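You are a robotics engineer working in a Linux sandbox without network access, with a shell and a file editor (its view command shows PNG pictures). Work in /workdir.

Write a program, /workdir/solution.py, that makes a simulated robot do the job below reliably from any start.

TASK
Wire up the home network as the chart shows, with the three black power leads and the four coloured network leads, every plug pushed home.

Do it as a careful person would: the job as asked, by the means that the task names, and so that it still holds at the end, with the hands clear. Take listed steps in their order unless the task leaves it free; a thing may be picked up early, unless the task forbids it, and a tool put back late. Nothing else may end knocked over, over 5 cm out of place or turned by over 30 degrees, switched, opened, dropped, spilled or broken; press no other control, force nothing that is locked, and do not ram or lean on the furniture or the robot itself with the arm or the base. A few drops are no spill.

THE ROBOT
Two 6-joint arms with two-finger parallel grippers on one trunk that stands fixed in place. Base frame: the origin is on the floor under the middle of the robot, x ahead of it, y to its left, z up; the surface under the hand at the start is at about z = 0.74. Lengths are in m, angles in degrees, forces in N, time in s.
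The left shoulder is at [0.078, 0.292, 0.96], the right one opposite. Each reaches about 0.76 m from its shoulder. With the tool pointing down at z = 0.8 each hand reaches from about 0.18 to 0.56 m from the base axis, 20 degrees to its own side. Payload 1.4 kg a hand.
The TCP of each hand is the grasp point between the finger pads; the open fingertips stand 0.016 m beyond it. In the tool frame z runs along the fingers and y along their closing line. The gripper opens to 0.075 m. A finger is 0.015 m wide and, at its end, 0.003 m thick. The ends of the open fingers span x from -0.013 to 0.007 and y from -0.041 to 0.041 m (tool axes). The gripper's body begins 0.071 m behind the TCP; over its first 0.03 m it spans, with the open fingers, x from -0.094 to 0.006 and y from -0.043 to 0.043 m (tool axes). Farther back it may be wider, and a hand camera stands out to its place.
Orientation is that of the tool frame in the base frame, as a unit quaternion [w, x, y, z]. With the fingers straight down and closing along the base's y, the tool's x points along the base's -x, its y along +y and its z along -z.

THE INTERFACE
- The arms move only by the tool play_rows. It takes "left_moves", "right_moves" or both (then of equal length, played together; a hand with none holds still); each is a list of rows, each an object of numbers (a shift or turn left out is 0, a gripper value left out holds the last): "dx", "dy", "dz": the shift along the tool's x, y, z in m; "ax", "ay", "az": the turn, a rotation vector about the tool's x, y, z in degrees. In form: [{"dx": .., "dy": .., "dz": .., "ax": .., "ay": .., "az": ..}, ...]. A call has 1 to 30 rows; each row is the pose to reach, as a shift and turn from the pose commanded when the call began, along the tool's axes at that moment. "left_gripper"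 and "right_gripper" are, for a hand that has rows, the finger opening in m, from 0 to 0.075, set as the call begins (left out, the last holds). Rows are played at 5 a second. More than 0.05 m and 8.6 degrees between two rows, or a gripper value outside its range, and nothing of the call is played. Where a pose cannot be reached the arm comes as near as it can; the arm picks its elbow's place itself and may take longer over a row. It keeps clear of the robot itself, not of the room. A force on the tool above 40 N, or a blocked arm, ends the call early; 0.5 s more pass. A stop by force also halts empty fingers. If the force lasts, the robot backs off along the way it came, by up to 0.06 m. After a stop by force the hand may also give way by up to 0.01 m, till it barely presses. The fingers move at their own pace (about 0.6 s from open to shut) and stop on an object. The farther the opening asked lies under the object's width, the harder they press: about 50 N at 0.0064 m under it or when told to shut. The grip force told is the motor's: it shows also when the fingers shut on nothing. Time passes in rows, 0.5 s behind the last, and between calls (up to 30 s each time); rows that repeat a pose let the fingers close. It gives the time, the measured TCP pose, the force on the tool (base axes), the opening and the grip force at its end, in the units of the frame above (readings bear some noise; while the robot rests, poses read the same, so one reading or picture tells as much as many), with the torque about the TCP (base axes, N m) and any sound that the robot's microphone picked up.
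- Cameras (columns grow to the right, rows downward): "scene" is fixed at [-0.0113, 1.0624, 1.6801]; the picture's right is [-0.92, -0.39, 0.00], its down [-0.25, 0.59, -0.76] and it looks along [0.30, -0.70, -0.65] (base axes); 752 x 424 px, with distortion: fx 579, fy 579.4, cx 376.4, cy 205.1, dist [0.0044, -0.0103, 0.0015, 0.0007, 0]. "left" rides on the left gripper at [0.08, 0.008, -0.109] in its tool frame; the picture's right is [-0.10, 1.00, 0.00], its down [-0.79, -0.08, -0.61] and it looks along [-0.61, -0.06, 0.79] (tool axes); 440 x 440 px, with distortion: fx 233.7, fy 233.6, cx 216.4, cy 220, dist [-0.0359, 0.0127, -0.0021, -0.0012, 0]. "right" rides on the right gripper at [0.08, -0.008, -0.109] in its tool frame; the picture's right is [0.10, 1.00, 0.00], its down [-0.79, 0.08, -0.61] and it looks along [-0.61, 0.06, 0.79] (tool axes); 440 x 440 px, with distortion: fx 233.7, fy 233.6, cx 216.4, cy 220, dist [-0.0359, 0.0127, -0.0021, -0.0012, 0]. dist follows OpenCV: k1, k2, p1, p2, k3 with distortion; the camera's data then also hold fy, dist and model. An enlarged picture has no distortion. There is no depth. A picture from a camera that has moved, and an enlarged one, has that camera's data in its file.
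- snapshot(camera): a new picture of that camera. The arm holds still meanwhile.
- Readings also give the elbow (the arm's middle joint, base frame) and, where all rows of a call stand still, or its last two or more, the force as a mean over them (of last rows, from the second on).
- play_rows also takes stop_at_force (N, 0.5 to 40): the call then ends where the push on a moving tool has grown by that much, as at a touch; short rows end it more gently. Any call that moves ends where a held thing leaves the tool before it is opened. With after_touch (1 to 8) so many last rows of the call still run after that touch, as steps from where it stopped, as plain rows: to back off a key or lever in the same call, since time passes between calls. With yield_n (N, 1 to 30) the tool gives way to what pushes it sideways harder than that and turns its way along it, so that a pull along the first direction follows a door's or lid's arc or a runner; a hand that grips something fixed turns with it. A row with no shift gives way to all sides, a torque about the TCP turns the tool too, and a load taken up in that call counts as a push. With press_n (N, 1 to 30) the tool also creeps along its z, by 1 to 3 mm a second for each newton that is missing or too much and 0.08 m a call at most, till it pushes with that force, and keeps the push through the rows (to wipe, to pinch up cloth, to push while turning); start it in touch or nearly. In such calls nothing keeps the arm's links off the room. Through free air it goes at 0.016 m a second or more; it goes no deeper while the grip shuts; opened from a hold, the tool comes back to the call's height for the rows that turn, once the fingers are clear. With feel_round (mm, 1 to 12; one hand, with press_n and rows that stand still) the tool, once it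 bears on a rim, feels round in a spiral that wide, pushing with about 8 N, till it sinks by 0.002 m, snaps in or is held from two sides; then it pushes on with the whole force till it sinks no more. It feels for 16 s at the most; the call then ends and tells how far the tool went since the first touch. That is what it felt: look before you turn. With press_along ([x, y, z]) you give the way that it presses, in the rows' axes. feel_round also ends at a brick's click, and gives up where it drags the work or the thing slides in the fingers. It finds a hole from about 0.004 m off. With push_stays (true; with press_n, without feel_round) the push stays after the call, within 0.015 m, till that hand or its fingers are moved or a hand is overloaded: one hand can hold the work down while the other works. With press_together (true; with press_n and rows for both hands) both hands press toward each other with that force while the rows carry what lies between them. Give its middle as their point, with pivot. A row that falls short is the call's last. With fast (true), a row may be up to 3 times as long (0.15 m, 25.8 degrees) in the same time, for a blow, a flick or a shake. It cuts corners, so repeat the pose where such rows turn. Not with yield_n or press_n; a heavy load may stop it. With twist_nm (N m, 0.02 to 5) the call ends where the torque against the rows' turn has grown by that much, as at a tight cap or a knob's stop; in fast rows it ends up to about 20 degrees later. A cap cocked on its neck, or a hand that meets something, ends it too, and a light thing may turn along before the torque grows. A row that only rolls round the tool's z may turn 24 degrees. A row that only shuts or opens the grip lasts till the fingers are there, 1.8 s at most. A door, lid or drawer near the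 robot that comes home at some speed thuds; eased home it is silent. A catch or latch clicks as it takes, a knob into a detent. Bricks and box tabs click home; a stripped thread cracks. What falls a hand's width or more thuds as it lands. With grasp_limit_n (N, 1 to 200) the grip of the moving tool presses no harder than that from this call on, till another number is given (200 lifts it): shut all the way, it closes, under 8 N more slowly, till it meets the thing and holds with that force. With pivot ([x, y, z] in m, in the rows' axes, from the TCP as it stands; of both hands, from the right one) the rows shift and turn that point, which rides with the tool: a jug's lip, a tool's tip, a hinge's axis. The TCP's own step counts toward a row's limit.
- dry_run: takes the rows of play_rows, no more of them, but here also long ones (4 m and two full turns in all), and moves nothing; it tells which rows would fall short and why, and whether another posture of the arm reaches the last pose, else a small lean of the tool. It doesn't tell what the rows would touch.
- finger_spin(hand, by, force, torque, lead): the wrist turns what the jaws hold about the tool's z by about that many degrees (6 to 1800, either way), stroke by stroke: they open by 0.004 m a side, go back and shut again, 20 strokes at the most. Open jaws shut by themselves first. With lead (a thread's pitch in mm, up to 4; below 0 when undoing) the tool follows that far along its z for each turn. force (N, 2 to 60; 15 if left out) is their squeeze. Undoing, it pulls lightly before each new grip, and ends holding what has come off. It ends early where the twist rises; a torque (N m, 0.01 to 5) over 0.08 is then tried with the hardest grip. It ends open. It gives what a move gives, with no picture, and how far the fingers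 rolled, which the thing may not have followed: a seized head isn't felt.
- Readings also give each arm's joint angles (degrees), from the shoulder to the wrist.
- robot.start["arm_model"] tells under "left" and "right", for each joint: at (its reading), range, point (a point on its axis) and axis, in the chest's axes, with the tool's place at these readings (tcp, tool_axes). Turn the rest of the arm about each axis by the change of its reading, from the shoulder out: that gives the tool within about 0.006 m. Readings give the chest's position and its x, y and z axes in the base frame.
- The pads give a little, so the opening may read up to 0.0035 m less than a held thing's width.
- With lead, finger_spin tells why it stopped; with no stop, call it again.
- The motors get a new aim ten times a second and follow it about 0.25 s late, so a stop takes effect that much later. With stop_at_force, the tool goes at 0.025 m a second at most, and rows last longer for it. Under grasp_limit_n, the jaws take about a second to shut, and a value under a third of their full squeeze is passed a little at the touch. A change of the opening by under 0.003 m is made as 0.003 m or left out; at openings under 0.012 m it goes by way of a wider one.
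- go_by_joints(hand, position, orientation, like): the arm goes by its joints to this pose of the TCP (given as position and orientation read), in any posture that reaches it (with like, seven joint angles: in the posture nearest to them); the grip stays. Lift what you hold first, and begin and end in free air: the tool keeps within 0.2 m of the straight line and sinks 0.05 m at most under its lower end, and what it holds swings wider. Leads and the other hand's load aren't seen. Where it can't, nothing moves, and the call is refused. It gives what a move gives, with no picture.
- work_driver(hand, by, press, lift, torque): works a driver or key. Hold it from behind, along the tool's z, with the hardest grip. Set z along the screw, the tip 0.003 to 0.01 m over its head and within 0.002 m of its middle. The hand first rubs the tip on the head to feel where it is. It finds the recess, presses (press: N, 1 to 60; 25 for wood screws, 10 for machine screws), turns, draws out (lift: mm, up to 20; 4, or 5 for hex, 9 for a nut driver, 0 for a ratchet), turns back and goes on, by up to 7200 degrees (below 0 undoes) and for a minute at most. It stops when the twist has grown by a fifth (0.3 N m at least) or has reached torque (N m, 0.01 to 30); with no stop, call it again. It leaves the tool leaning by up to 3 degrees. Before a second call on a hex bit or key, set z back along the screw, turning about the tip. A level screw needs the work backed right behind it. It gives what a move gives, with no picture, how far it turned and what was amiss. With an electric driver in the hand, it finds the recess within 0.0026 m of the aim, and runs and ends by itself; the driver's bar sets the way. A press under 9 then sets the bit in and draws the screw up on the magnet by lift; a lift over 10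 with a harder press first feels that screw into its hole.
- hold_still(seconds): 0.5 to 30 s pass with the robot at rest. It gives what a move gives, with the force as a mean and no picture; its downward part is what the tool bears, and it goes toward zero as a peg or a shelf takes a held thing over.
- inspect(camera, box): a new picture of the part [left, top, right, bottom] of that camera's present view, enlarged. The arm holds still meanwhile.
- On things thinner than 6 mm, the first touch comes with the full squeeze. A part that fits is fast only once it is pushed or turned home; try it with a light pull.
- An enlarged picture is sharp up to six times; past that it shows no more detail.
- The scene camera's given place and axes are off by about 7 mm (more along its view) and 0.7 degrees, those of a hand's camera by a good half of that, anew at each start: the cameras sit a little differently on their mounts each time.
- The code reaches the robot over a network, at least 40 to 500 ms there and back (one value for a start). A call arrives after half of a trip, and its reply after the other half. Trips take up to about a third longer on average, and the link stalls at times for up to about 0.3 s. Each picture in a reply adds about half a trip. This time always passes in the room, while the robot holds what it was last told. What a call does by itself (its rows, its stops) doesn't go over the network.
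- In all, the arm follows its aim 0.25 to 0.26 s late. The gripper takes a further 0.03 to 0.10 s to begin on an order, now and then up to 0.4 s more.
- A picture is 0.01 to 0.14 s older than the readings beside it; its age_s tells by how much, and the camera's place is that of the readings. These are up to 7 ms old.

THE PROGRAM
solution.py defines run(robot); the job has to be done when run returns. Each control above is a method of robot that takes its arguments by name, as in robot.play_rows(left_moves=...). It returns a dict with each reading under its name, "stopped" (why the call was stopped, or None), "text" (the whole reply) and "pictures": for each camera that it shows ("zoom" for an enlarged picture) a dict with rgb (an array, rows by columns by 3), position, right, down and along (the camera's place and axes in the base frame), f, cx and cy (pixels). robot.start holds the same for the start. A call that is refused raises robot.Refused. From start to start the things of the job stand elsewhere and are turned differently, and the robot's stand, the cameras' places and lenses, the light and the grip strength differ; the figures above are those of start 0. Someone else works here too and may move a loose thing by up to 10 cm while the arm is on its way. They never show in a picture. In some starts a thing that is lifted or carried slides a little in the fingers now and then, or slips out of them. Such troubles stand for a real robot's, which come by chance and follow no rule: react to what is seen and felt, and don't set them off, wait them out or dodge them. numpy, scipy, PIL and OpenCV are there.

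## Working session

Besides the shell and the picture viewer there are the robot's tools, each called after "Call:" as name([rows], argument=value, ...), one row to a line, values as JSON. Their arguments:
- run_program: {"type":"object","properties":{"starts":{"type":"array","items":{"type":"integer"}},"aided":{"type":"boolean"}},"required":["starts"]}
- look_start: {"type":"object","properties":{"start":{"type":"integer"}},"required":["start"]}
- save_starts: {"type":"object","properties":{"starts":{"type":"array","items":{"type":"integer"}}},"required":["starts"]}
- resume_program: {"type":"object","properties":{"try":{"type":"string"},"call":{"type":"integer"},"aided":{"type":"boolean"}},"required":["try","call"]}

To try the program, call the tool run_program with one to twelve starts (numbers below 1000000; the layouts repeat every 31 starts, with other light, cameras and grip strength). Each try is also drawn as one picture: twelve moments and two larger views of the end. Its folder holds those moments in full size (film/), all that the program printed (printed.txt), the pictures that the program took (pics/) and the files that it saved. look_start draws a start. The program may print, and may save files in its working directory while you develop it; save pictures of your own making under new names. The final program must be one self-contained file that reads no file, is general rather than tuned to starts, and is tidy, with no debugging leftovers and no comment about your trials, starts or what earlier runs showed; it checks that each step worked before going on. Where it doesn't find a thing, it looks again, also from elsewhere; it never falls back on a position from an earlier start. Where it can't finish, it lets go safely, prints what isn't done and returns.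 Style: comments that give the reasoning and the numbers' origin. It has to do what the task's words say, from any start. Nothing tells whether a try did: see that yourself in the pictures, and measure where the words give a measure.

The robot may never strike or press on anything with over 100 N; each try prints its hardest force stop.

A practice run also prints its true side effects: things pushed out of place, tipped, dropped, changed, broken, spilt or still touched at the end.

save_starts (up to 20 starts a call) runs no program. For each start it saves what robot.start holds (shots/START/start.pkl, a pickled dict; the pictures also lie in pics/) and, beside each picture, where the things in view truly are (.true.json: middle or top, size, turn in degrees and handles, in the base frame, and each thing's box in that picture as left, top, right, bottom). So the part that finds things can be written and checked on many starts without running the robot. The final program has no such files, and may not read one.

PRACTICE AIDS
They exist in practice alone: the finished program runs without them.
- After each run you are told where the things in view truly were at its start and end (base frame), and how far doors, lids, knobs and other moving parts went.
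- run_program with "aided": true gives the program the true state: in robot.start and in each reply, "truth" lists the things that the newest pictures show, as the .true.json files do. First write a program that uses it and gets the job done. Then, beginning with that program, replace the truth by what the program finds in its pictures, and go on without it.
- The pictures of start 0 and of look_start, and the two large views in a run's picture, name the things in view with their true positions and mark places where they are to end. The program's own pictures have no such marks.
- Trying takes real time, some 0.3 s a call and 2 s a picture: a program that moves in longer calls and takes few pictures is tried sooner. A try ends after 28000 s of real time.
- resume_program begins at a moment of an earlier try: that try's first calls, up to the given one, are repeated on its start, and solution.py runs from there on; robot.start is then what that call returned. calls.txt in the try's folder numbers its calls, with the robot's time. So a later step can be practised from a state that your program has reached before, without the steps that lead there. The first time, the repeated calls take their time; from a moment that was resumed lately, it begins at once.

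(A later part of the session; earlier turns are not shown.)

```bash
cd /workdir/dev; cat s.py c.py d.py
```

```text
from k import *
from itertools import combinations

TABLE_EDGE = -0.262
COLOURS = ("red", "yellow", "green", "blue", "black")
CABLE_LENGTH, CABLE_STEP = 0.312, 0.006
BOOT_END = np.array([-35.2 * MM, 0, 0])

def ramp(value, low, high):
    return np.clip((value - low) / (high - low), 0, 1)

def norm(v):
    return np.linalg.norm(v, axis=-1)

def box_corners(x0, x1, y0, y1, z0, z1):
    return np.array([(x, y, z) for x in (x0, x1) for y in (y0, y1) for z in (z0, z1)], float)

class Light(Picture):  #DEV
    def __init__(self, p): self.__dict__.update(p.__getstate__())  #DEV
    def sees(self, pixels): return sample(self.free, pixels) > 0  #DEV
    def __setstate__(self, state): self.__dict__.update(state)  #DEV
    def full(self):  #DEV
        p = Picture.__new__(Picture); p.__setstate__(dict(self.__dict__)); return p  #DEV
CHROMA = {"red": 0.9, "yellow": 1.0, "green": 0.52, "blue": 0.7}

class View:
    """A picture with its camera's place in the rack's frame, sorted into the leads' colours."""

    def __init__(self, picture):
        self.camera = picture.camera
        self.picture = Light(picture)  #DEV
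        camera = self.camera
        height, width = picture.free.shape
        K = np.array([[picture.focal[0], 0, picture.centre[0]], [0, picture.focal[1], picture.centre[1]], [0, 0, 1]])
        self.matrix = (K @ inverse(camera)[:3]).astype(np.float32)
        grid = np.dstack([*np.meshgrid(np.arange(width), np.arange(height)), np.ones((height, width))]) @ np.linalg.inv(K).T
        source = picture.project(grid)
        log, free = sample(picture.log, source), picture.sees(source)
        free[[0, -1]] = free[:, [0, -1]] = False
        rays = grid @ camera[:3, :3].T
        ground = camera[:3, 3] - rays * (camera[2, 3] / np.minimum(rays[..., 2:], -0.05))
        def covered(corners):
            mask = np.zeros((height, width), np.uint8)
            cv2.fillConvexPoly(mask, cv2.convexHull(np.clip(self.pixels(corners), -5000, 5000).round().astype(np.int32)), 1)
            return mask > 0
        board = covered(box_corners(BOARD_X - MM, 0.1, -BOARD_Y, BOARD_Y, -MM, BOARD_Z + MM))
        dark = {name: covered(box_corners(-MM, 0.1, (DEVICES[name][1] - 11) * MM, (DEVICES[name][0] + 11) * MM, BOARD_Z - MM, TOP_Z + MM))
                for name in ("router", "switch")}
        table = free & (ground[..., 0] > TABLE_EDGE) & (ground[..., 0] < 0) & (np.abs(ground[..., 1]) < 0.45)
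        light = log.mean(2)
        chroma = log - light[..., None]
        chroma = chroma - (np.median(chroma[table], 0) if table.any() else 0)
        strength = norm(chroma)
        shares = {}
        for colour in COLOURS[:4]:
            along = chroma @ unit(HUES[colour] - HUES[colour].mean())
            behind = 0.42 * (board if colour == "yellow" else dark["switch"] if colour == "blue" else 0)
            shares[colour] = ramp((along - behind) / CHROMA[colour], 0.15, 0.52) * ramp(along / (strength + 1e-6), 0.8, 0.92)
        coloured = np.max(list(shares.values()), 0)
        size = 2 * int(0.012 * picture.focal[0] / max(camera[2, 3], 0.15)) + 1
        ambient = cv2.morphologyEx(light, cv2.MORPH_CLOSE, cv2.getStructuringElement(cv2.MORPH_ELLIPSE, (size, size)))
        shares["black"] = ramp(ambient - light, 0.15, 0.5) * ramp(strength, 0.3, 0.15)
        shade = ramp(np.percentile(light[table], 70) - light, 0.35, 0.7) if table.any() else 0
        trust = free * ramp(np.abs(ground[..., 1] - camera[1, 3]), 0.3, 0.15)
        self.maps, self.ground_y = {}, ground[..., 1].astype(np.float16)
        for colour, share in shares.items():
            hidden = np.clip(np.maximum(coloured, shares["black"] * 0.7) - share, 0, 1)
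            weight = trust * (1 - 0.85 * hidden)
            if colour == "black":
                weight = weight * (ground[..., 0] > TABLE_EDGE + 3 * MM) * ~(dark["router"] | dark["switch"] | board) * (1 - 0.65 * shade * (1 - share))
            self.maps[colour] = (255 * np.dstack([share * weight, weight])).astype(np.uint8)

    def forget(self, low, high):
        self.gone = getattr(self, "gone", []) + [(low, high)]  #DEV
        for values in self.maps.values():
            values[(self.ground_y > low) & (self.ground_y < high)] = 0

    def __getstate__(self): return (self.picture, getattr(self, "gone", []))  #DEV
    def __setstate__(self, state): self.__init__(state[0].full() if isinstance(state[0], Light) else state[0]); [self.forget(*g) for g in state[1]]  #DEV

    def pixels(self, points):
        seen = np.asarray(points, np.float32) @ self.matrix[:, :3].T + self.matrix[:, 3]
        return seen[..., :2] / np.maximum(seen[..., 2:], 0.01)

def vote(samples):
    """From -1 (bare in the views that see a point) to 1 (of that colour in all of them).
    One view alone says nothing about depth, so the strongest yes counts only in part."""
    yes, weight = np.moveaxis(np.sum(samples, 0, dtype=np.float32), -1, 0) / 255
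    strongest = np.max([values[..., 0] for values in samples], 0) * np.float32(0.7 / 255)
    return (2 * yes - weight - strongest) / (weight - strongest + 0.35)

def evidence(views, colour, points):
    return vote([sample(view.maps[colour], view.pixels(points)) for view in views])

def nearest_views(views, point, count):
    return sorted(views, key=lambda view: abs(view.camera[1, 3] - point[1]))[:count]

def heading(yaw, pitch):
    return np.stack([np.cos(yaw) * np.cos(pitch), np.sin(yaw) * np.cos(pitch), np.sin(pitch)], -1)

def plug_pose(middle, yaw, pitch=0.0, roll=0.0):
    rotation = Rotation.from_euler("ZYX", [yaw, -pitch, roll]).as_matrix()
    return pose(rotation, middle - rotation @ PLUG_MIDDLE)

def plug_angles(plug):
    yaw, pitch, roll = Rotation.from_matrix(plug[:3, :3]).as_euler("ZYX")
    return yaw, -pitch, roll

# Spots along and across a plug's outline, from the body's middle, and whether they are of its colour.
TEMPLATE = np.array([(x, y, 1) for x in (8.5, 4, 0, -4, -8.5) for y in (-4.2, 0, 4.2)] + [(x, 0, 1) for x in (-14, -18, -22, -26, -30)]
                    + [(x, y, -1) for x in (8, 0, -8) for y in (-10.5, 10.5)] + [(x, y, -1) for x in (-21, -28) for y in (-6.5, 6.5)]
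                    + [(x, y, -1) for x in (19, 23) for y in (-5.5, 5.5)] + [(28, 0, -1), (32, 0, -1)])

def plug_likeness(views, colour, states):
    """States hold the body's middle, yaw and pitch."""
    axis = heading(states[:, 3], states[:, 4])
    samples = []
    for view in views:
        across = unit(np.cross(axis, states[:, :3] - view.camera[:3, 3]))
        points = states[:, None, :3] + MM * (TEMPLATE[:, :1] * axis[:, None] + TEMPLATE[:, 1:2] * across[:, None])
        samples.append(sample(view.maps[colour], view.pixels(points)))
    value = vote(samples)
    return np.where(TEMPLATE[:, 2] > 0, value, -0.7 * value).mean(1)

def find_plugs(views, colour, count, y_range=(-0.55, 0.55)):
    """Likely loose plugs of that colour, the best first, as (likeness, pose)."""
    x, y, z = np.arange(-0.3, 0.0, 0.003), np.arange(*y_range, 0.003), MM * np.array([6, 11, 17, 24, 32, 41, 51])
    grid = np.stack(np.meshgrid(x, y, z, indexing="ij"), -1).astype(np.float32)
    volume = cv2.GaussianBlur(evidence(views, colour, grid), (0, 0), 1.1) - 2 * z.astype(np.float32)
    top, level = volume.max(2), volume.argmax(2)
    peaks = np.argwhere((top == cv2.dilate(top, np.ones((5, 5)))) & (top > 0))
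    rng, found = np.random.default_rng(0), []
    for i, j in sorted(peaks, key=lambda at: -top[tuple(at)])[:3 * count]:
        middle = grid[i, j, level[i, j]].astype(float)
        near = nearest_views(views, middle, 5)
        states = np.c_[np.tile(middle, (720, 1)), np.linspace(-np.pi, np.pi, 720), np.zeros(720)]
        for spread in (1, 0.7, 0.5, 0.3, 0.15):
            states += spread * rng.normal(size=states.shape) * [3 * MM, 3 * MM, 3 * MM, 0.12, 0.15] * (np.arange(len(states)) % 10 > 0)[:, None]
            states[:, 2] = np.maximum(states[:, 2], 6 * MM + 12 * MM * np.abs(states[:, 4]))
            score = plug_likeness(near, colour, states) - 2 * (states[:, 2] - 6 * MM) - 0.05 * np.abs(states[:, 4])
            # Both ways round are kept: the cable decides later which end is the nose.
            order = np.argsort(-score)
            same = np.cos(states[order, 3] - states[order[0], 3]) > 0
            best = [order[same][:10], order[~same][:10]]
            leaders = [(score[side[0]], states[side[0]]) for side in best if len(side)]
            states = np.repeat(states[np.concatenate(best)], 20, 0)
        found += leaders
    plugs = []
    for score, state in sorted(found, key=lambda f: -f[0]):
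        plug = plug_pose(state[:3], state[3], state[4])
        if score > 0.25 and not any(same_body(plug, other) and plug[:3, 0] @ other[:3, 0] > 0 for _, other in plugs):
            plugs.append((score, plug))
    return plugs[:count]

def same_body(a, b):
    spine = np.outer([-24, -18, -12, -6, 0], [MM, 0, 0])
    return norm(apply(a, spine)[:, None] - apply(b, spine)).min() < 6.5 * MM

def rest_cost(points):
    """A cable likes to lie on the table, and can't be inside the rack."""
    return 2 * np.abs(points[..., 2] - 2 * MM) + (points[..., 2] / 0.13) ** 2 + 2 * ((points[..., 0] > 0.004) & (points[..., 2] < TOP_Z) & (np.abs(points[..., 1]) < BOARD_Y))

STRAIN = 2.0

def follow(views, colour, plug):
    """Beam search along the cable from a plug: the best few courses of each length, as (score, points)."""
    width = 200
    yaw, pitch, _ = plug_angles(plug)
    bends = np.radians([(a, b) for a in (0, -4, 4, -9, 9, -16, 16, -26, 26) for b in (0, -7, 7, -16, 16)])
    strain = (bends ** 2).sum(1) * STRAIN
    courses, angles, score = apply(plug, BOOT_END + [[CABLE_STEP, 0, 0], [0, 0, 0]])[None], np.array([[yaw + np.pi, -pitch]]), np.zeros(1)
    found = [(0.0, courses[0])]
    for count in range(1, 37):
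        parent = np.repeat(np.arange(len(courses)), len(bends))
        angles = (angles[:, None] + bends).reshape(-1, 2)
        at = courses[parent, -1] + CABLE_STEP * heading(*angles.T)
        grounded = (at[:, 2] < 2 * MM) & (at[:, 0] > TABLE_EDGE)
        at[grounded, 2], angles[grounded, 1] = 2 * MM, 0
        score = score[parent] + evidence(nearest_views(views, at[0], 6), colour, at) - np.tile(strain, len(score)) - rest_cost(at)
        order = np.argsort(-score)[:10 * width]
        def distinct(size, count):
            cells = np.round(np.c_[at[order] / size, angles[order] / size * 0.015]).astype(int) @ 409 ** np.arange(5)
            return order[np.sort(np.unique(cells, return_index=True)[1])[:count]]
        if count % 2 == 0:
            found += [(score[i], np.vstack([courses[parent[i]], at[i]])) for i in distinct(0.012, 4)]
        keep = distinct(0.004, width)
        courses, angles, score = np.concatenate([courses[parent[keep]], at[keep, None]], 1), angles[keep], score[keep]
    return found

def join(views, colour, first, second):
    """The best whole cable from the courses that leave two plugs, with a smooth bridge of the length that is left between them."""
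    def ends(found):
        return (np.array([s for s, _ in found]), np.array([c[-1] for _, c in found]), unit(np.array([c[-1] - c[-2] for _, c in found])),
                np.array([len(c) - 2 for _, c in found]) * CABLE_STEP)
    (s0, p0, d0, l0), (s1, p1, d1, l1) = ends(first), ends(second)
    left = CABLE_LENGTH - l0[:, None] - l1
    i, j = np.nonzero((left > 0.02) & (norm(p0[:, None] - p1) < left + 0.012))
    if not len(i):
        return -1.0, None
    best = np.argsort(-(s0[i] + s1[j] + 0.4 * left[i, j] / CABLE_STEP))[:1500]
    i, j = i[best], j[best]
    left, t = left[i, j], np.linspace(0, 1, 17)[:, None]
    chord = p0[i, None] + (3 * t ** 2 - 2 * t ** 3) * (p1[j] - p0[i])[:, None]
    bulge = t * (1 - t) ** 2 * d0[i, None] + t ** 2 * (1 - t) * d1[j, None]
    size = left.copy()
    for _ in range(5):
        bridge = chord + size[:, None, None] * bulge
        size = np.clip(size + 1.5 * (left - norm(np.diff(bridge, axis=1)).sum(1)), 0.9 * left, 2.2 * left)
    bridge[..., 2] = np.where(bridge[..., 0] > TABLE_EDGE, np.maximum(bridge[..., 2], 2 * MM), bridge[..., 2])
    links = np.diff(bridge, axis=1)
    steps = norm(links) / CABLE_STEP
    bends = norm(np.diff(np.concatenate([d0[i, None], unit(links), -d1[j, None]], 1), axis=1))
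    middles = bridge[:, 1:] - links / 2
    score = (s0[i] + s1[j] + ((evidence(views, colour, middles) - rest_cost(middles)) * steps).sum(1)
             - STRAIN * (bends ** 2).sum(1) / steps.mean(1) - ((steps.sum(1) * CABLE_STEP - left) / 0.008) ** 2)
    k = score.argmax()
    course = np.vstack([first[i[k]][1][1:-1], bridge[k], second[j[k]][1][-2:0:-1]])
    run = np.r_[0, np.cumsum(norm(np.diff(course, axis=0)))]
    return score[k] * CABLE_STEP / CABLE_LENGTH, np.column_stack([np.interp(np.linspace(0, run[-1], 105), run, axis) for axis in course.T])

def find_leads(views, colour, count, plugs, seated):
    """The likeliest count leads between the plugs (likeness, pose), as (score, index, index, course). The first few plugs are seated,
    each of another lead. Also the margin over the best choice that gives one of these another partner."""
    courses = [follow(views, colour, plug) for _, plug in plugs]
    leads = []
    for a, b in combinations(range(len(plugs)), 2):
        if b >= seated and not same_body(plugs[a][1], plugs[b][1]):
            score, course = join(nearest_views(views, (plugs[a][1][:3, 3] + plugs[b][1][:3, 3]) / 2, 7), colour, courses[a], courses[b])
            if course is not None:
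                leads.append((score + (plugs[a][0] + plugs[b][0]) / 2, a, b, course))
    choices = []
    for choice in combinations(sorted(leads, key=lambda lead: -lead[0])[:30], count):
        ends = [end for lead in choice for end in lead[1:3]]
        if (len(set(ends)) == len(ends) and set(ends) >= set(range(seated))
                and not any(same_body(plugs[a][1], plugs[b][1]) for a, b in combinations(ends, 2))):
            choices.append((sum(lead[0] for lead in choice), sorted(choice, key=lambda lead: lead[1])))
    if not choices:
        return [], 0
    top, best = max(choices, key=lambda choice: choice[0])
    rivals = [score for score, choice in choices if not all(same_body(plugs[a[2]][1], plugs[b[2]][1]) for a, b in zip(best[:seated], choice))]
    return best, top - max(rivals, default=0)
from s import *

LINKS = [("blue", "switch 2", "wall LOFT"), ("green", "switch 3", "wall STUDY"), ("black", "backup 5V", "switch 5V"),
         ("yellow", "router LAN2", "switch 1"), ("black", "router 12V", "backup 12V"), ("black", "modem 9V", "backup 9V"),
         ("red", "modem LAN", "router WAN")]

def port_pose(name):
    return pose(position=[0, PORTS[name], PORT_Z])

def in_mouth(plug):
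    """Whether a plug that isn't home still hangs in a port."""
    return plug[0, 3] > -0.014 and abs(plug[2, 3] - PORT_Z) < 0.006

def lying(plug):
    """A plug as it was seen from above, with its covariance; one that is that low and level lies on the table."""
    yaw, pitch, roll = plug_angles(plug)
    if plug[2, 3] < 9 * MM and abs(pitch) < 0.15:
        plug = plug_pose(np.r_[apply(plug, PLUG_MIDDLE)[:2], (6.5 + 3 * abs(np.sin(2 * roll))) * MM], yaw, 0, roll)
    return plug, doubt(5, 4, 6, 3, 3, 1.2 + 0.1 * abs(plug[2, 3] / MM - 6) + 3 * abs(pitch))

def graspable(plug, colour):
    """The frame in which to grasp a plug. The pads square a plug that is rolled by a few degrees, but jam on its corners beyond that.
    A power plug goes in at any roll, so it may be held by its corners."""
    yaw, pitch, roll = plug_angles(plug)
    roll = 0 if colour == "black" else np.sign(roll) * np.clip(abs(roll) - 0.1, 0, 0.7)
    return plug_pose(apply(plug, PLUG_MIDDLE), yaw, pitch, roll)

def nose_length(colour):
    return 9 * MM if colour == "black" else 13 * MM

# A spot of an obstacle is a row: point, radius, direction, and how bad it is to meet it.
def plug_spots(plug):
    x, radius = MM * np.array([[-33, -30, -27, -24, -21, -18, -15, -12, -9, -6, -3, 0, 3, 6, 9], [3, 4, 4, 5, 7, 7, 7, 7, 7, 7, 7, 6, 5, 5, 4]])
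    return np.c_[apply(plug, np.outer(x, [1, 0, 0])), radius, np.tile(plug[:3, 0], (len(x), 1)), np.ones(len(x))]

def cable_spots(course, anchored):
    """Close to a plug that is home a cable has no slack: pressing on it there pulls the plug out."""
    run = np.linspace(0, CABLE_LENGTH, len(course))
    firmness = 1 + anchored[0] * (0.06 / (run + 0.015)) ** 2 + anchored[1] * (0.06 / (run[::-1] + 0.015)) ** 2
    return np.c_[course, np.full(len(course), 2.3 * MM), unit(np.gradient(course, axis=0)), firmness]

class Lead:
    """Two plugs' poses, the ports that they are in (None if loose), and the cable's course from the first to the second."""

    def __init__(self, colour, plugs, ports, course):
        self.colour, self.plugs, self.ports, self.course = colour, list(plugs), list(ports), course

    def spots(self, end=0):
        """From the nose of the plug at that end to the other's, about 3 mm apart."""
        cable = cable_spots(self.course, [port is not None for port in self.ports])
        return np.vstack([plug_spots(self.plugs[0])[::-1], cable, plug_spots(self.plugs[1])])[::-1 if end else 1]

    def side(self, end):
        """1 if the cable bends to the right from the plug at that end, else -1. The plugs' places don't tell: they may lie crossed."""
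        run = np.diff(self.course, axis=0)
        yaw = np.unwrap(np.arctan2(run[:, 1], run[:, 0]))
        return 1 if (yaw[-1] > yaw[0]) == (end == 0) else -1

    def middle(self):
        return (self.plugs[0][:3, 3] + self.plugs[1][:3, 3]) / 2

    def span(self):
        y = self.spots()[:, 1]
        return y.min(), y.max()

HAND_Z = np.r_[FINGER_Z, MM * np.array([-55, -71, -88, -92, -160])]
HAND_FRONT = np.r_[FINGER_FRONT, MM * np.array([-80, -94, -94, -94, -94])]
HAND_BACK = np.r_[FINGER_BACK, MM * np.array([7, 7, 7, 100, 100])]
HAND_OUT = np.r_[FINGER_OUT, MM * np.array([25, 31, 33, 33, 40])]

def intrusion(tool, gap, spots):
    """How far, sideways, each spot (point and radius) lies inside the hand, the room between the fingers included."""
    (x, y, z), radius = apply(inverse(tool), spots[:, :3]).T, spots[:, 3]
    front, back, out = (np.interp(-z, -HAND_Z, values) for values in (HAND_FRONT, HAND_BACK, HAND_OUT))
    within = np.minimum(np.minimum(x - front, back - x), HAND_Z[0] - z) + np.minimum(radius, 3 * MM)
    return ramp(within, -MM, MM) * np.maximum(gap / 2 + PAD + out + radius - np.abs(y), 0)

def rack_spots(ports):
    section = MM * np.array([(6, 8), (6, 17), (6, 26), (0, 35), (0, 45), (0, 55), (0, 63), (1, 70), (15, 70), (35, 70), (60, 70)]
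                            + [(115, z) for z in range(80, 300, 20)])
    spots = [(x, y, z, 2 * MM) for x, z in section for y in np.arange(-BOARD_Y, BOARD_Y, 0.008)]
    return np.vstack([spots] + [plug_spots(port_pose(name))[:12, :4] for name in ports])

def above_table(tool):
    """The tool, raised if need be till the fingertips just clear the table."""
    tips = apply(tool, [(x, y, FINGER_Z[0]) for x in (-5.2 * MM, 6 * MM) for y in (-0.01, 0.01)])
    return shifted(tool, z=max(0, 0.3 * MM - tips[:, 2].min()) * (tips[:, 0].max() > TABLE_EDGE - 0.012))

def hold(lean, back):
    """The tool in the frame of a plug that it holds so far back from the body's front, with the fingertips 5 mm under its axis."""
    tips = FINGER_Z[0] * np.cos(np.radians(lean)) + 6 * MM * abs(np.sin(np.radians(lean)))
    return tool_pose([-back, 0, tips - 5 * MM], 0, lean)

class Grasp:
    """The hand comes down, that far open, at a slide's distance along the plug or cable, and slides to the tool's pose."""

    def __init__(self, frame, holding, gap, slide, price):
        self.holding, self.gap, self.slide, self.price = holding, gap, slide, price
        self.tool = above_table(frame @ holding)
        self.entry = shifted(self.tool, *(slide * unit(frame[:2, 0])))

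    def cost(self, hard, soft):
        """A cable under the fingers as they come down is trapped; one met while sliding is pushed away unless it lies lengthwise.
        A cable straight across both fingers costs about 2."""
        if any(intrusion(tool, self.gap, hard).any() for tool in (self.entry, self.tool)):
            return np.inf
        down, there = intrusion(self.entry, self.gap, soft), intrusion(self.tool, self.gap, soft)
        lengthwise = 0.08 + (1 - (soft[:, 4:7] @ self.tool[:3, 1]) ** 2) ** 3
        # The wide parts higher up only brush a cable aside.
        weight = soft[:, 7] * (0.15 + 0.85 * ramp(apply(inverse(self.tool), soft[:, :3])[:, 2], -0.05, -0.015))
        return self.price + ((down + np.maximum(there - down, 0) * lengthwise) * weight).sum() / 0.05

def plug_grasps(plug):
    """The grasps with which a plug can be pushed home."""
    return [Grasp(plug, hold(lean, back * MM), gap * MM, slide * MM, price + (28 - gap) * 0.02 + abs(slide) * 0.008)
            for lean, back, price in ((35, 20, 0), (27, 23, 0.25)) for gap in (28, 22) for slide in (0, -12, 12, -22, 22)]

def pinch(lean, reverse):
    """The tool in the frame of a bit of cable that it takes between the very fingertips, which end 5 mm under it."""
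    tool = hold(lean, 0)
    return pose(turn([0, 0, np.pi * reverse])) @ shifted(tool, -FINGER_Z[0] * np.sin(np.radians(lean)))

def squared(held):
    """A plug's pose in the tool's frame, rolled till its sides face the pads."""
    across = unit(np.cross(np.cross(held[:3, 0], [0, 1, 0]), held[:3, 0]))
    return pose(np.c_[held[:3, 0], across, np.cross(held[:3, 0], across)], held[:3, 3])

def near(spots, point, radius):
    return spots[norm(spots[:, :2] - point[:2]) < radius]

def arc(left, right):
    """The course that a cable is expected to take between two ports: a parabola of the cable's length that sags by 0.3 of its depth."""
    t = np.linspace(0, 1, 105)[:, None]
    a, b = (apply(port_pose(name), BOOT_END) for name in (left, right))
    depth = 0.45 * np.sqrt(CABLE_LENGTH ** 2 - norm(a - b) ** 2)
    return a + (3 * t ** 2 - 2 * t ** 3) * (b - a) - 4 * t * (1 - t) * depth * np.array([1, 0, 0.3])


def depth_in(course, points):
    """How far the deepest of some points lies inside the loop that a cable between two ports forms with the rack; negative outside."""
    loop = np.vstack([(0.02, course[0, 1]), course[:, :2], (0.02, course[-1, 1])]).astype(np.float32)
    return max(cv2.pointPolygonTest(loop, (float(x), float(y)), True) for x, y, _ in np.atleast_2d(points))

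def free_yaw(x, beside):
    """The yaw that the springy cable gives a lying plug so far before the rack and beside its seated partner (a linear fit, good to 0.15)."""
    return np.sign(beside) * max(0, -0.44 - 9 * x + 3.7 * abs(beside))
"""Development wrapper: notes, pictures, checkpoints."""
from j import *
from h import Logged, checkpoint, restore
import p as P
P.DEBUG_LATCH=[]; SCENE=False; LIMIT=1350
import pickle, time, glob, os, traceback
np.set_printoptions(suppress=True,linewidth=200,precision=2)
def fmt(T): return f"({T[0,3]*1e3:.0f},{T[1,3]*1e3:.0f},{T[2,3]*1e3:.0f}|{np.degrees(plug_angles(T)[0]):.0f},{np.degrees(plug_angles(T)[1]):.0f})"
def fine(T): return f"{np.round(T[:3,3]*1e3,1)}{np.round(np.degrees(plug_angles(T)),1)}"
def ortho(pics,z=0.004,res=1.0):
    X,Y=np.meshgrid(np.arange(40,-340,-res)*MM,np.arange(480,-480,-res)*MM,indexing='ij'); P=np.dstack([X,Y,0*X+z]); out=np.zeros(X.shape+(3,),np.float32); best=np.full(X.shape,1e9)
    for p in pics:
        L=apply(inverse(p.camera),P); px=p.project(L); d=np.linalg.norm(L,axis=2)+10*~p.sees(px)
        m=d<best; out[m]=sample(p.rgb,px)[m]; best[m]=d[m]
    return (255*(out/255)**0.75).astype(np.uint8)
def px(P): return np.c_[480-np.atleast_2d(P)[:,1]*1e3,40-np.atleast_2d(P)[:,0]*1e3].round().astype(np.int32)
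BGR={'red':(0,0,255),'yellow':(0,255,255),'green':(0,255,0),'blue':(255,128,0),'black':(255,0,255)}
def overview(job):
    im=ortho([v.picture for v in job.views.values()])[...,::-1].copy()
    for l in job.leads:
        for T,port in zip(l.plugs,l.ports):
            u,v=px(apply(T,[[0,0,0],[-0.035,0,0]])); cv2.arrowedLine(im,tuple(v),tuple(u),(255,255,0) if port else (255,255,255),1)
        for q in px(l.course[::2]): im[max(q[1],0):q[1]+1,max(q[0],0):q[0]+1]=BGR[l.colour] if l.colour=='black' else (255,255,255)
    return im
class Dev(Job):
    def note(s,*w):
        line=f'#{getattr(s.robot,"n",0)} '+' '.join(fmt(x) if isinstance(x,np.ndarray) and x.shape==(4,4) else str(x).replace('np.float64','').replace('np.float32','') for x in w)
        open('notes.txt','a').write(line+'\n') if s.robot else print(line)
    def show(s,kind,*a):
        if s.robot is None: return
        if kind=='checkpoint' and s.robot.n>LIMIT: raise RuntimeError('too long')
        if kind=='survey': cv2.imwrite(f'top_{s.robot.n:04d}.jpg',overview(s))
        if kind in ('held','lying'): pickle.dump(a,open(f'{kind}_{s.robot.n:04d}.pkl','wb'))
        if kind=='checkpoint': checkpoint(s.robot,s)
        if kind=='scene' and SCENE:
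            if not hasattr(s,'scene'): s.scene=Picture(s.robot.snapshot(camera='scene')['pictures']['scene'])
            p=s.scene; at=a[0].tool()[:3,3]*[0.5,1,0]+[-0.08,0,0.08]; L=apply(inverse(p.reported)@s.belief.rack(),at); c=p.project(L); r=0.17/np.linalg.norm(L)*p.focal[0]
            c=np.clip(c,r,[752-r,424-r]); cv2.imwrite(f'scene_{s.robot.n:04d}.jpg',cv2.resize(s.robot.inspect(camera='scene',box=[int(c[0]-r),int(c[1]-r),int(c[0]+r),int(c[1]+r)])['pictures']['zoom']['rgb'][...,::-1],(360,360)))
        if kind=='plug':
            arm,z,colour,T,share=a
            cv2.imwrite(f'plug_{s.robot.n:04d}.jpg',draw(z,[(plug_edges(colour,z,T,6),T,(255,255,255))],1)[...,::-1])
            s.note('  plug',fine(arm.camera()@T),'hand',fine(hold(35,0.02)@arm.mount()@T),round(share,2))
def revive(robot,run,n):
    job=restore(robot,run,n); job.__class__=Dev
    for k,v in dict(sweeps=0,upright={'black'},ghosts=[],setbacks=0,cleared=Counter()).items(): job.__dict__.setdefault(k,v)
    for a in job.arms: a.__dict__.setdefault('posture',[20*a.sign,3,0,90,85,90,20])
    return job
def run(robot,resume=None,steps=None):
    robot=Logged(robot); t0=time.time()
    if resume: job=revive(robot,*resume)
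    else:
        job=Dev(robot); job.begin()
    try:
        if steps:
            for i in range(steps):
                job.survey(); checkpoint(robot,job)
                try: job.step()
                except Trouble as e: job.note('TROUBLE',e); job.forget_all()
        else: job.work()
        job.survey(); job.find(); job.park(job.out)
    except Exception: job.note(traceback.format_exc())
    job.note('END',len(job.filled()),round(time.time()-t0),round(time.process_time())); t=open('notes.txt').read(); print('END',len(job.filled()),*[f'{k} {t.count(k)}' for k in ('TROUBLE','POP','LOOSE','FLIP','CLEAR','laid','failed','Traceback') if k in t])
```

```bash
cd /workdir/dev; sed -n 1,330p j.py
```

```text
from c import *
from collections import Counter
from itertools import product

STEPS = 70
STATIONS = np.linspace(-0.44, 0.44, 12)

class Job:
    def __init__(self, robot):
        self.robot, self.belief = robot, Belief()
        self.arms = [Arm(robot, side, self.belief) for side in SIDES]
        self.out = None
        self.views, self.sweeps, self.leads, self.upright = {}, 0, [], {"black"}
        self.failures, self.ghosts, self.cleared, self.shifts, self.setbacks = [], [], Counter(), 0, 0

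    def note(self, *words): pass  #DEV
    def show(self, *things): pass  #DEV

    def filled(self):
        return [port for lead in self.leads for port in lead.ports if port]

    def rack_edges(self):
        return sum((port_edges(name) for name in PORTS if name not in self.filled()), frame_edges())

    def in_base(self, *arguments):
        return inverse(self.belief.rack()) @ tool_pose(*arguments)

    def park(self, arm):
        target = self.in_base([0.27, 0.43 * arm.sign, 0.98])
        try:
            arm.travel(target)
        except Trouble:
            self.note("SWING")  #DEV
            arm.swing(target)

    def use(self, arm):
        """Only one arm at a time works over the table."""
        if self.out not in (None, arm):
            self.park(self.out)
        self.out = arm
        return arm

    def calibrate(self, arm):
        """Learns where the rack stands and how this arm and its camera err: from afar, from its own fingers, then along the rack."""
        sign = arm.sign
        for x, y, z, lean in ((0.33, 0.18, 0.91, 48), (0.33, 0.1, 0.93, 45), (0.33, 0.26, 0.97, 25)):
            self.use(arm).go(self.in_base([x, y * sign, z], 0, lean), grip=0.075)
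            if arm.find_rack(rough=25):
                break
        else:
            return False
        arm.go(tool_pose([-0.17, 0.33 * sign, 0.11]))
        fingers = 0
        for gap in (0.075, 0.045, 0.02):
            arm.grip(gap)
            fingers += arm.see_fingers()
        stops = ((-0.13, 0.11, 0, 40), (-0.09, 0.08, -20, 35), (-0.10, 0.10, 20, 20), (-0.07, 0.07, 0, 35), (-0.10, 0.07, 0, 35))
        views = 0
        for y, (x, z, yaw, lean) in zip(np.linspace(0.25 * sign, -self.belief.x[1], 5), stops):
            arm.go(tool_pose([x, y, z + 0.03 * (views == 0)], yaw * sign, lean))
            views += arm.find_rack()
        self.note("calibrated", fingers, views, np.round(self.belief.x[:4], 3))  #DEV
        return fingers >= 2 and views >= 4

    def begin(self):
        for _ in range(3):
            for arm in self.arms:
                self.park(arm)
            self.out = None
            if all(self.calibrate(arm) for arm in self.arms):
                return
            self.belief.reset()
        raise Trouble("the rack wasn't found")

    def forget(self, low, high):
        """Things between these two places along the rack may have moved."""
        self.views = {k: view for k, view in self.views.items() if not low - 0.03 < STATIONS[k] < high + 0.03}
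        for view in self.views.values():
            view.forget(low, high)

    def forget_all(self):
        """Anything may have moved; the next survey looks from other places, too."""
        self.views, self.sweeps = {}, self.sweeps + 1

    def place_camera(self, targets):
        """Takes a hand to the first of these poses that one reaches on its own side of the table, and looks at the rack from there."""
        for target in targets:
            for arm in sorted(self.arms, key=lambda arm: arm is not self.out):
                if arm.sign * (target[1, 3] + self.belief.x[1]) > -0.07 and arm.reaches(target):
                    self.use(arm).travel(target, grip=0.075)
                    arm.see_rack([arm.snapshot()], self.rack_edges())
                    return arm
        return None

    def survey(self):
        """Takes the missing views of the table, from two heights in turn, so that cables in all directions are seen in stereo."""
        missing = [k for k in range(len(STATIONS)) if k not in self.views]
        while missing:
            k = min(missing, key=lambda k: abs(STATIONS[k] - self.out.tool()[1, 3]) + 0.3 * (missing[0] < k < missing[-1]))
            missing.remove(k)
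            y = STATIONS[k]
            targets = [tool_pose([-0.22, y, 0.21], 0, 5), tool_pose([-0.22, y, 0.2], 0, 10)] * ((k + self.sweeps) % 2) + [tool_pose([-0.12, y, 0.17], 0, 22)]
            arm = self.place_camera(targets)
            if arm:
                arm.wide.camera = arm.camera()  #DEV
                self.views[k] = View(arm.wide)

    def misses(self, plug):
        return sum(same_body(plug, ghost) for ghost in self.ghosts)

    def find(self):
        """Finds all leads anew in the views; the plugs that are home are known. Tells whether all were found beyond doubt."""
        views, leads, sure = list(self.views.values()), [], True
        seated = [port_pose(name) for name in self.filled()]
        for colour in COLOURS:
            known = [lead for lead in self.leads if lead.colour == colour]
            for lead in known:
                if all(lead.ports):
                    course = join(views, colour, *(follow(views, colour, plug) for plug in lead.plugs))[1]
                    leads.append(Lead(colour, lead.plugs, lead.ports, lead.course if course is None else course))
            known = [lead for lead in known if not all(lead.ports)]
            count = sum(link[0] == colour for link in LINKS) - sum(lead.colour == colour for lead in leads)
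            if count:
                ports = [port for lead in known for port in lead.ports if port]
                plugs = [(1.0, port_pose(port)) for port in ports]
                plugs += [(0.8, plug) for lead in known for plug, port in zip(lead.plugs, lead.ports) if not port and in_mouth(plug)]
                plugs += [(score - 0.3 * max(self.misses(plug) - 1, 0), plug)
                          for score, plug in find_plugs(views, colour, 12 if colour == "black" else 6) if not any(same_body(plug, other) for other in seated)]
                found, margin = find_leads(views, colour, count, plugs, len(ports))
                if not found or ports and margin < 0.3 or min(f[0] for f in found) < 1.0: self.note("find", colour, [round(f[0], 2) for f in found], round(margin, 2))  #DEV
                ports += [None] * len(plugs)
                leads += [Lead(colour, (plugs[a][1], plugs[b][1]), (ports[a], ports[b]), course) for _, a, b, course in found] or known
                sure &= margin > 0.1 and min(lead[0] for lead in found) > 0.6
        self.leads = leads
        self.show("survey")  #DEV
        return sure

    def obstacles(self, lead, end, first, last):
        """All leads' spots but a stretch of one lead, counted from one of its ends."""
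        return np.vstack([np.delete(lead.spots(end), slice(max(first, 0), last), 0)] + [other.spots() for other in self.leads if other is not lead])

    def carriers(self, grasp, port, arms=None):
        """The arms that can both take a plug so and push it into the port, the nearer one first."""
        arms = arms or sorted(self.arms, key=lambda arm: -arm.sign * (PORTS[port] + grasp.tool[1, 3] + 2 * self.belief.x[1]))
        return (arm for arm in arms if arm.reaches(grasp.tool, shifted(grasp.entry, z=0.09), shifted(port_pose(port), 0.01) @ grasp.holding))

    def best_grasp(self, lead, end, port, arms=None):
        """The least obstructed grasp of a plug by an arm that can also take it to the port, as (cost, arm, grasp)."""
        plug = graspable(lead.plugs[end], lead.colour)
        hard, soft = near(rack_spots(self.filled()), plug[:3, 3], 0.2), near(self.obstacles(lead, end, 0, 37), plug[:3, 3], 0.12)
        for cost, grasp in sorted(((grasp.cost(hard, soft), grasp) for grasp in plug_grasps(plug)), key=lambda option: option[0]):
            for arm in self.carriers(grasp, port, arms) if cost < np.inf else ():
                return cost + self.penalty(grasp), arm, grasp
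        return np.inf, None, None

    def penalty(self, grasp):
        """What has failed before at the same place is tried again only if nothing else offers."""
        return 0.5 * sum(norm(grasp.tool[:2, 3] - place[:2]) < 0.012 for place in self.failures)

    def crowding(self, plug, hard, soft):
        """How hard it would be to grasp a plug laid there; it may come to lie some way off, so it wants room all round."""
        grasp, around = Grasp(plug, hold(35, 0.02), 0.028, 0, 0), near(soft, plug[:3, 3], 0.1)
        room = norm(plug_spots(plug)[:, None, :2] - around[:, :2]).min(0) - around[:, 3]
        return grasp.cost(near(hard, plug[:3, 3], 0.15), around) + 0.06 * ramp(room, 0.024, 0.008).sum() + self.penalty(grasp)

    def free_places(self, lead, end, port, beside=0):
        """Where a plug could be laid, to be taken to the port from there: the best first, as (cost, plug)."""
        hard, soft = rack_spots(self.filled()), self.obstacles(lead, end, 0, -45 if any(lead.ports) else None)
        anchor, middle = apply(lead.plugs[1 - end], BOOT_END), apply(lead.plugs[end], PLUG_MIDDLE)
        places = []
        along = anchor[1] + beside * np.arange(0.03, 0.12, 0.02) if beside else np.clip(middle[1], -0.35, 0.35) + np.arange(-0.16, 0.17, 0.02)
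        for x, y in product(np.arange(-0.17, -0.04, 0.02), along):
            for yaw in [0.8 * free_yaw(x + 0.012, y - anchor[1])] if any(lead.ports) else (-0.45, 0, 0.45):
                plug = plug_pose(np.array([x, y, 6 * MM]), yaw)
                if norm(apply(plug, BOOT_END) - anchor) < 0.25:
                    cost = self.crowding(plug, hard, soft) + 0.2 * yaw ** 2 + 1.5 * abs(y - PORTS[port]) + 1.5 * norm(plug[:2, 3] - middle[:2])
                    places.append((cost + 20 * max(0, 0.04 - abs(y - anchor[1])), plug, yaw))
        return [(cost, plug) for cost, plug, yaw in sorted(places, key=lambda place: place[0])[:60]
                if any(self.carriers(Grasp(plug @ pose(turn([0, 0, 0.4 * yaw])), hold(35, 0.02), 0.028, 0, 0), port))]

    def pinches(self, lead, end, indices, ideal, hard):
        """The ways to take the cable at these of its spots, the best first, as (cost, index, frame, grasp, arm)."""
        spots, found = lead.spots(end), []
        for index in indices:
            along = unit(spots[index - 3, :3] - spots[index + 3, :3])
            frame = pose(turn([0, 0, np.arctan2(along[1], along[0])]), spots[index, :3] - [0, 0, 3 * MM])
            around = near(self.obstacles(lead, end, index - 18, index + 18), frame[:3, 3], 0.12)
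            for lean, reverse in product((0, 14), (False, True)):
                grasp = Grasp(frame, pinch(lean, reverse), 0.018, 0, 0.012 * abs(index - ideal) + 0.01 * lean + 2 * along[2] ** 2)
                found.append((grasp.cost(near(hard, frame[:3, 3], 0.2), around) + self.penalty(grasp), index, frame, grasp))
        for cost, index, frame, grasp in sorted(found, key=lambda option: option[0]):
            for arm in self.arms:
                if arm.reaches(shifted(grasp.tool, z=0.09), grasp.tool):
                    yield cost, index, frame, grasp, arm

    def best_shift(self, lead, end, places):
        """The best way to take a plug by its cable to one of these places (cost, plug), as (cost, arm, pinch, poses to pass)."""
        hard, soft = rack_spots(self.filled()), self.obstacles(lead, end, 0, -45)
        anchor = apply(lead.plugs[1 - end], BOOT_END)
        roofs = [other.course for other in self.leads if all(other.ports) and self.covers(other, lead)]
        best = (np.inf, None, None, None)
        for pinch_cost, index, frame, grasp, arm in self.pinches(lead, end, range(18, 66, 3), 18, hard):
            for place_cost, plug in places:
                # Lifted, the stretch before the pinch straightens; the stretch behind it must still reach round to the other plug.
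                spot = plug @ pose(position=[0.009 - 0.003 * index, 0, 0])
                if pinch_cost + place_cost >= best[0] or spot[0, 3] < TABLE_EDGE + 0.03:
                    continue
                if any(lead.ports) and norm(spot[:3, 3] - anchor) + 0.06 > CABLE_LENGTH - 0.003 * (index - 15):
                    continue
                # A finished lead that hangs over this one can't be crossed: it would be drawn taut round the fingers.
                if any(depth_in(roof, spot[:3, 3]) * np.sign(depth_in(roof, frame[:3, 3])) < -0.005 for roof in roofs):
                    continue
                down = Grasp(spot, grasp.holding, 0.014, 0, 0)
                cost = pinch_cost + place_cost + 0.3 * down.cost(near(hard, spot[:3, 3], 0.2), near(soft, spot[:3, 3], 0.12))
                # The plug is lifted no higher than it must be, which spares its partner from being rolled.
                on_way = near(soft, (frame[:3, 3] + spot[:3, 3]) / 2, norm(frame[:3, 3] - spot[:3, 3]) / 2 + 0.02)
                height = np.clip(on_way[:, 2].max(initial=frame[2, 3]) + 0.02, 0.025, 0.07)
                back = shifted(grasp.tool, *(-0.015 * frame[:2, 0]), 0.012)
                path = [back, shifted(back, z=max(0, height - frame[2, 3] - 0.012)), shifted(down.tool, z=height), shifted(down.tool, z=0.02), down.tool]
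                if cost < best[0] and arm.reaches(*path):
                    best = (cost, arm, grasp, path)
        return best

    def best_flip(self, lead):
        """As best_shift, to turn a loose lead over. Hung from its middle, a lead takes its own flat U, 0.19 long with the plugs 0.054 apart;
        turned round and drawn back onto the table, it lies the other way up."""
        hard, soft = rack_spots(self.filled()), self.obstacles(lead, 0, 0, None)
        middle = lead.middle()
        places = []
        for x, y, yaw in product((-0.07, -0.1, -0.13), np.clip(middle[1] + np.arange(-0.2, 0.21, 0.02), -0.38, 0.38), (-0.4, 0, 0.4)):
            place = pose(turn([0, 0, yaw]), [x, y, 6 * MM])
            crowding = sum(min(2, self.crowding(place @ pose(position=[0, side, 0]), hard, soft)) for side in (-0.027, 0.027))
            places.append((0.5 * crowding + 1.5 * abs(y - middle[1]) + 0.5 * abs(yaw) + 3 * abs(x + 0.08), place))
        best = (np.inf, None, None, None)
        for pinch_cost, _, frame, grasp, arm in self.pinches(lead, 0, range(58, 77, 3), 67, hard):
            towards = unit((middle - frame[:3, 3]) * [1, 1, 0])
            rise = [shifted(grasp.tool, z=0.02), shifted(grasp.tool, *(0.025 * towards[:2]), 0.1 - frame[2, 3])]
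            for place_cost, place in sorted(places, key=lambda place: place[0])[:30]:
                if pinch_cost + place_cost >= best[0]:
                    break
                apex = place @ pose(turn([0, 0, -np.pi / 2 * np.sign(np.cross(towards, frame[:3, 0])[2])]), [-0.175, 0, 0])
                down = above_table(apex @ grasp.holding)
                lay = [shifted(down, *(ahead * place[:2, 0]), z) for ahead, z in ((0.07, 0.12), (0.02, 0.05), (0, 0.005))]
                first, last = rise[1][:3, 3] + 0.04 * towards, down[:3, 3] + 0.14 * place[:3, 0]
                angle = plug_angles(inverse(frame) @ apex)[0]
                # So high up, the wrist reaches only with the tool leaning ahead.
                for whole, lean in product((angle, angle - 2 * np.pi * np.sign(angle)), (0.15, 0.35, 0.55)):
                    hang = [pose(turn([0, -lean, 0]) @ turn([0, 0, share * whole]) @ grasp.tool[:3, :3], np.r_[(first + share * (last - first))[:2], 0.21])
                            for share in (0, 0.33, 0.67, 1)]
                    if arm.reaches(*rise, *hang, *lay):
                        best = (pinch_cost + place_cost, arm, grasp, rise + hang + lay)
                        break
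        return best

    def best_drag(self, lead):
        """As best_shift, to draw a whole loose lead to where its middle can be reached."""
        hard, soft = rack_spots(self.filled()), self.obstacles(lead, 0, 0, None)
        ahead = -0.06 - max(plug[0, 3] for plug in lead.plugs)
        moves = sorted((sum(min(2, self.crowding(shifted(plug, ahead, y), hard, soft)) for plug in lead.plugs) + 5 * abs(y), y)
                       for y in np.arange(-0.12, 0.13, 0.03) if np.hypot(ahead, y) > 0.05)
        for pinch_cost, _, _, grasp, arm in self.pinches(lead, 0, range(19, 117, 6), 67, hard):
            for cost, y in moves:
                path = [shifted(grasp.tool, z=0.008), shifted(grasp.tool, ahead, y, 0.008), shifted(grasp.tool, ahead, y, 0.003)]
                if pinch_cost < np.inf and arm.reaches(*path):
                    return pinch_cost + cost, arm, grasp, path
        return np.inf, None, None, None

    def queue(self):
        """The links that haven't been begun, each with its lead; the black ones are shared out as they lie, from right to left."""
        loose, queue = sorted((lead for lead in self.leads if not any(lead.ports)), key=lambda lead: lead.middle()[1]), []
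        for link in LINKS:
            lead = next((lead for lead in loose if lead.colour == link[0]), None)
            if lead and not set(link) & set(self.filled()):
                loose.remove(lead)
                queue.append((link, lead))
        return queue

    def clearings(self, queue):
        """The moves (link, lead, end, place) that take loose plugs from where the leads before them will hang, the outermost first.
        A lead that is lifted from under a finished one is threaded through it, and drags at its plugs."""
        moves, room = [], -np.inf
        for k, (link, lead) in enumerate(queue):
            earlier = [other for other, _ in queue[:k]]
            sign = 1 if all(PORTS[link[1]] > PORTS[other[1]] for other in earlier) else -1
            inner, outer = sorted((0, 1), key=lambda end: sign * apply(lead.plugs[end], PLUG_MIDDLE)[1])
            spine = np.vstack([plug_spots(plug)[::7, :3] for plug in lead.plugs])
            # Places count outwards here. The fingers want 0.035 beside a plug, and a lead's plugs rest 0.054 apart.
            least = max([0.038 + max(sign * PORTS[port] for port in other[1:]) for other in earlier if depth_in(arc(*other[1:]), spine) > -0.018],
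                        default=-np.inf)
            least = max(least, room)
            room = -np.inf
            for end, y, slack in ((inner, least, 0.012), (outer, least + 0.054, 0.018)):
                middle, yaw = apply(lead.plugs[end], PLUG_MIDDLE), plug_angles(lead.plugs[end])[0]
                if sign * middle[1] > y - slack:
                    break
                place = plug_pose(np.array([np.clip(middle[0], -0.13, -0.075), sign * y, 6 * MM]), np.clip(yaw + 0.2 * sign, -0.3, 0.3))
                moves.insert(0, (link, lead, end, place))
                room = y + 0.038 if end == outer and sign > 0 else room
        return moves

    def first_end(self, link, lead):
        """The plug to begin with and its port. The second plug stays and swings round if the first goes away from it by a little;
        if the first comes closer, it is pushed up against the rack or looped."""
        hard, options = rack_spots(self.filled()), []
        for end in (0, 1):
            side, other = lead.side(end), apply(lead.plugs[1 - end], PLUG_MIDDLE)
            port = link[1] if side > 0 else link[2]
            away = side * (PORTS[port] - other[1])
            swing = (max(away - 0.074, 0) / 0.16) ** 2 + (max(0.045 - away, 0) / 0.03) ** 2
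            beside = -side * np.clip(away, 0.06, 0.2)
            second = plug_pose(np.array([other[0], PORTS[port] + beside, 6 * MM]), free_yaw(other[0], beside))
            room = min(2, self.crowding(second, hard, self.obstacles(lead, end, 0, None)))
            room += sum(depth_in(done.course, second[:3, 3]) > 0 for done in self.leads if all(done.ports))
            options.append((min(swing, 4) + min(self.best_grasp(lead, end, port)[0], 2.5) + 0.5 * room, end, port))
        return min(options)[1:]

    def sight(self, arm, colour, plug, spread, reach, rolls):
        """A lying plug's pose and covariance from an enlarged picture; also that picture and the share of the outline found in it.
        A black plug in a shadow shows little of its outline, so less is asked where a second survey has found it again."""
        picture = arm.zoom(apply(plug, PLUG_MIDDLE), 0.04)
        self.show("lying", picture, inverse(arm.camera()) @ plug, colour, spread, reach, arm.camera())  #DEV
        fitted, spread, share = fit_lying_plug(picture, inverse(arm.camera()) @ plug, colour, spread, reach, rolls)
        self.show("plug", arm, picture, colour, fitted, share)  #DEV
        if share < (0.15 if self.misses(plug) else 0.35):
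            self.ghosts.append(plug)
            raise Trouble(f"a {colour} plug isn't where it was seen")
        return arm.camera() @ fitted, spread, picture, share

    def look_down(self, lead, end):
        """Learns how a loose plug is turned, from steeply above; tells whether it lies in the open and, if it has a latch, with that up."""
```

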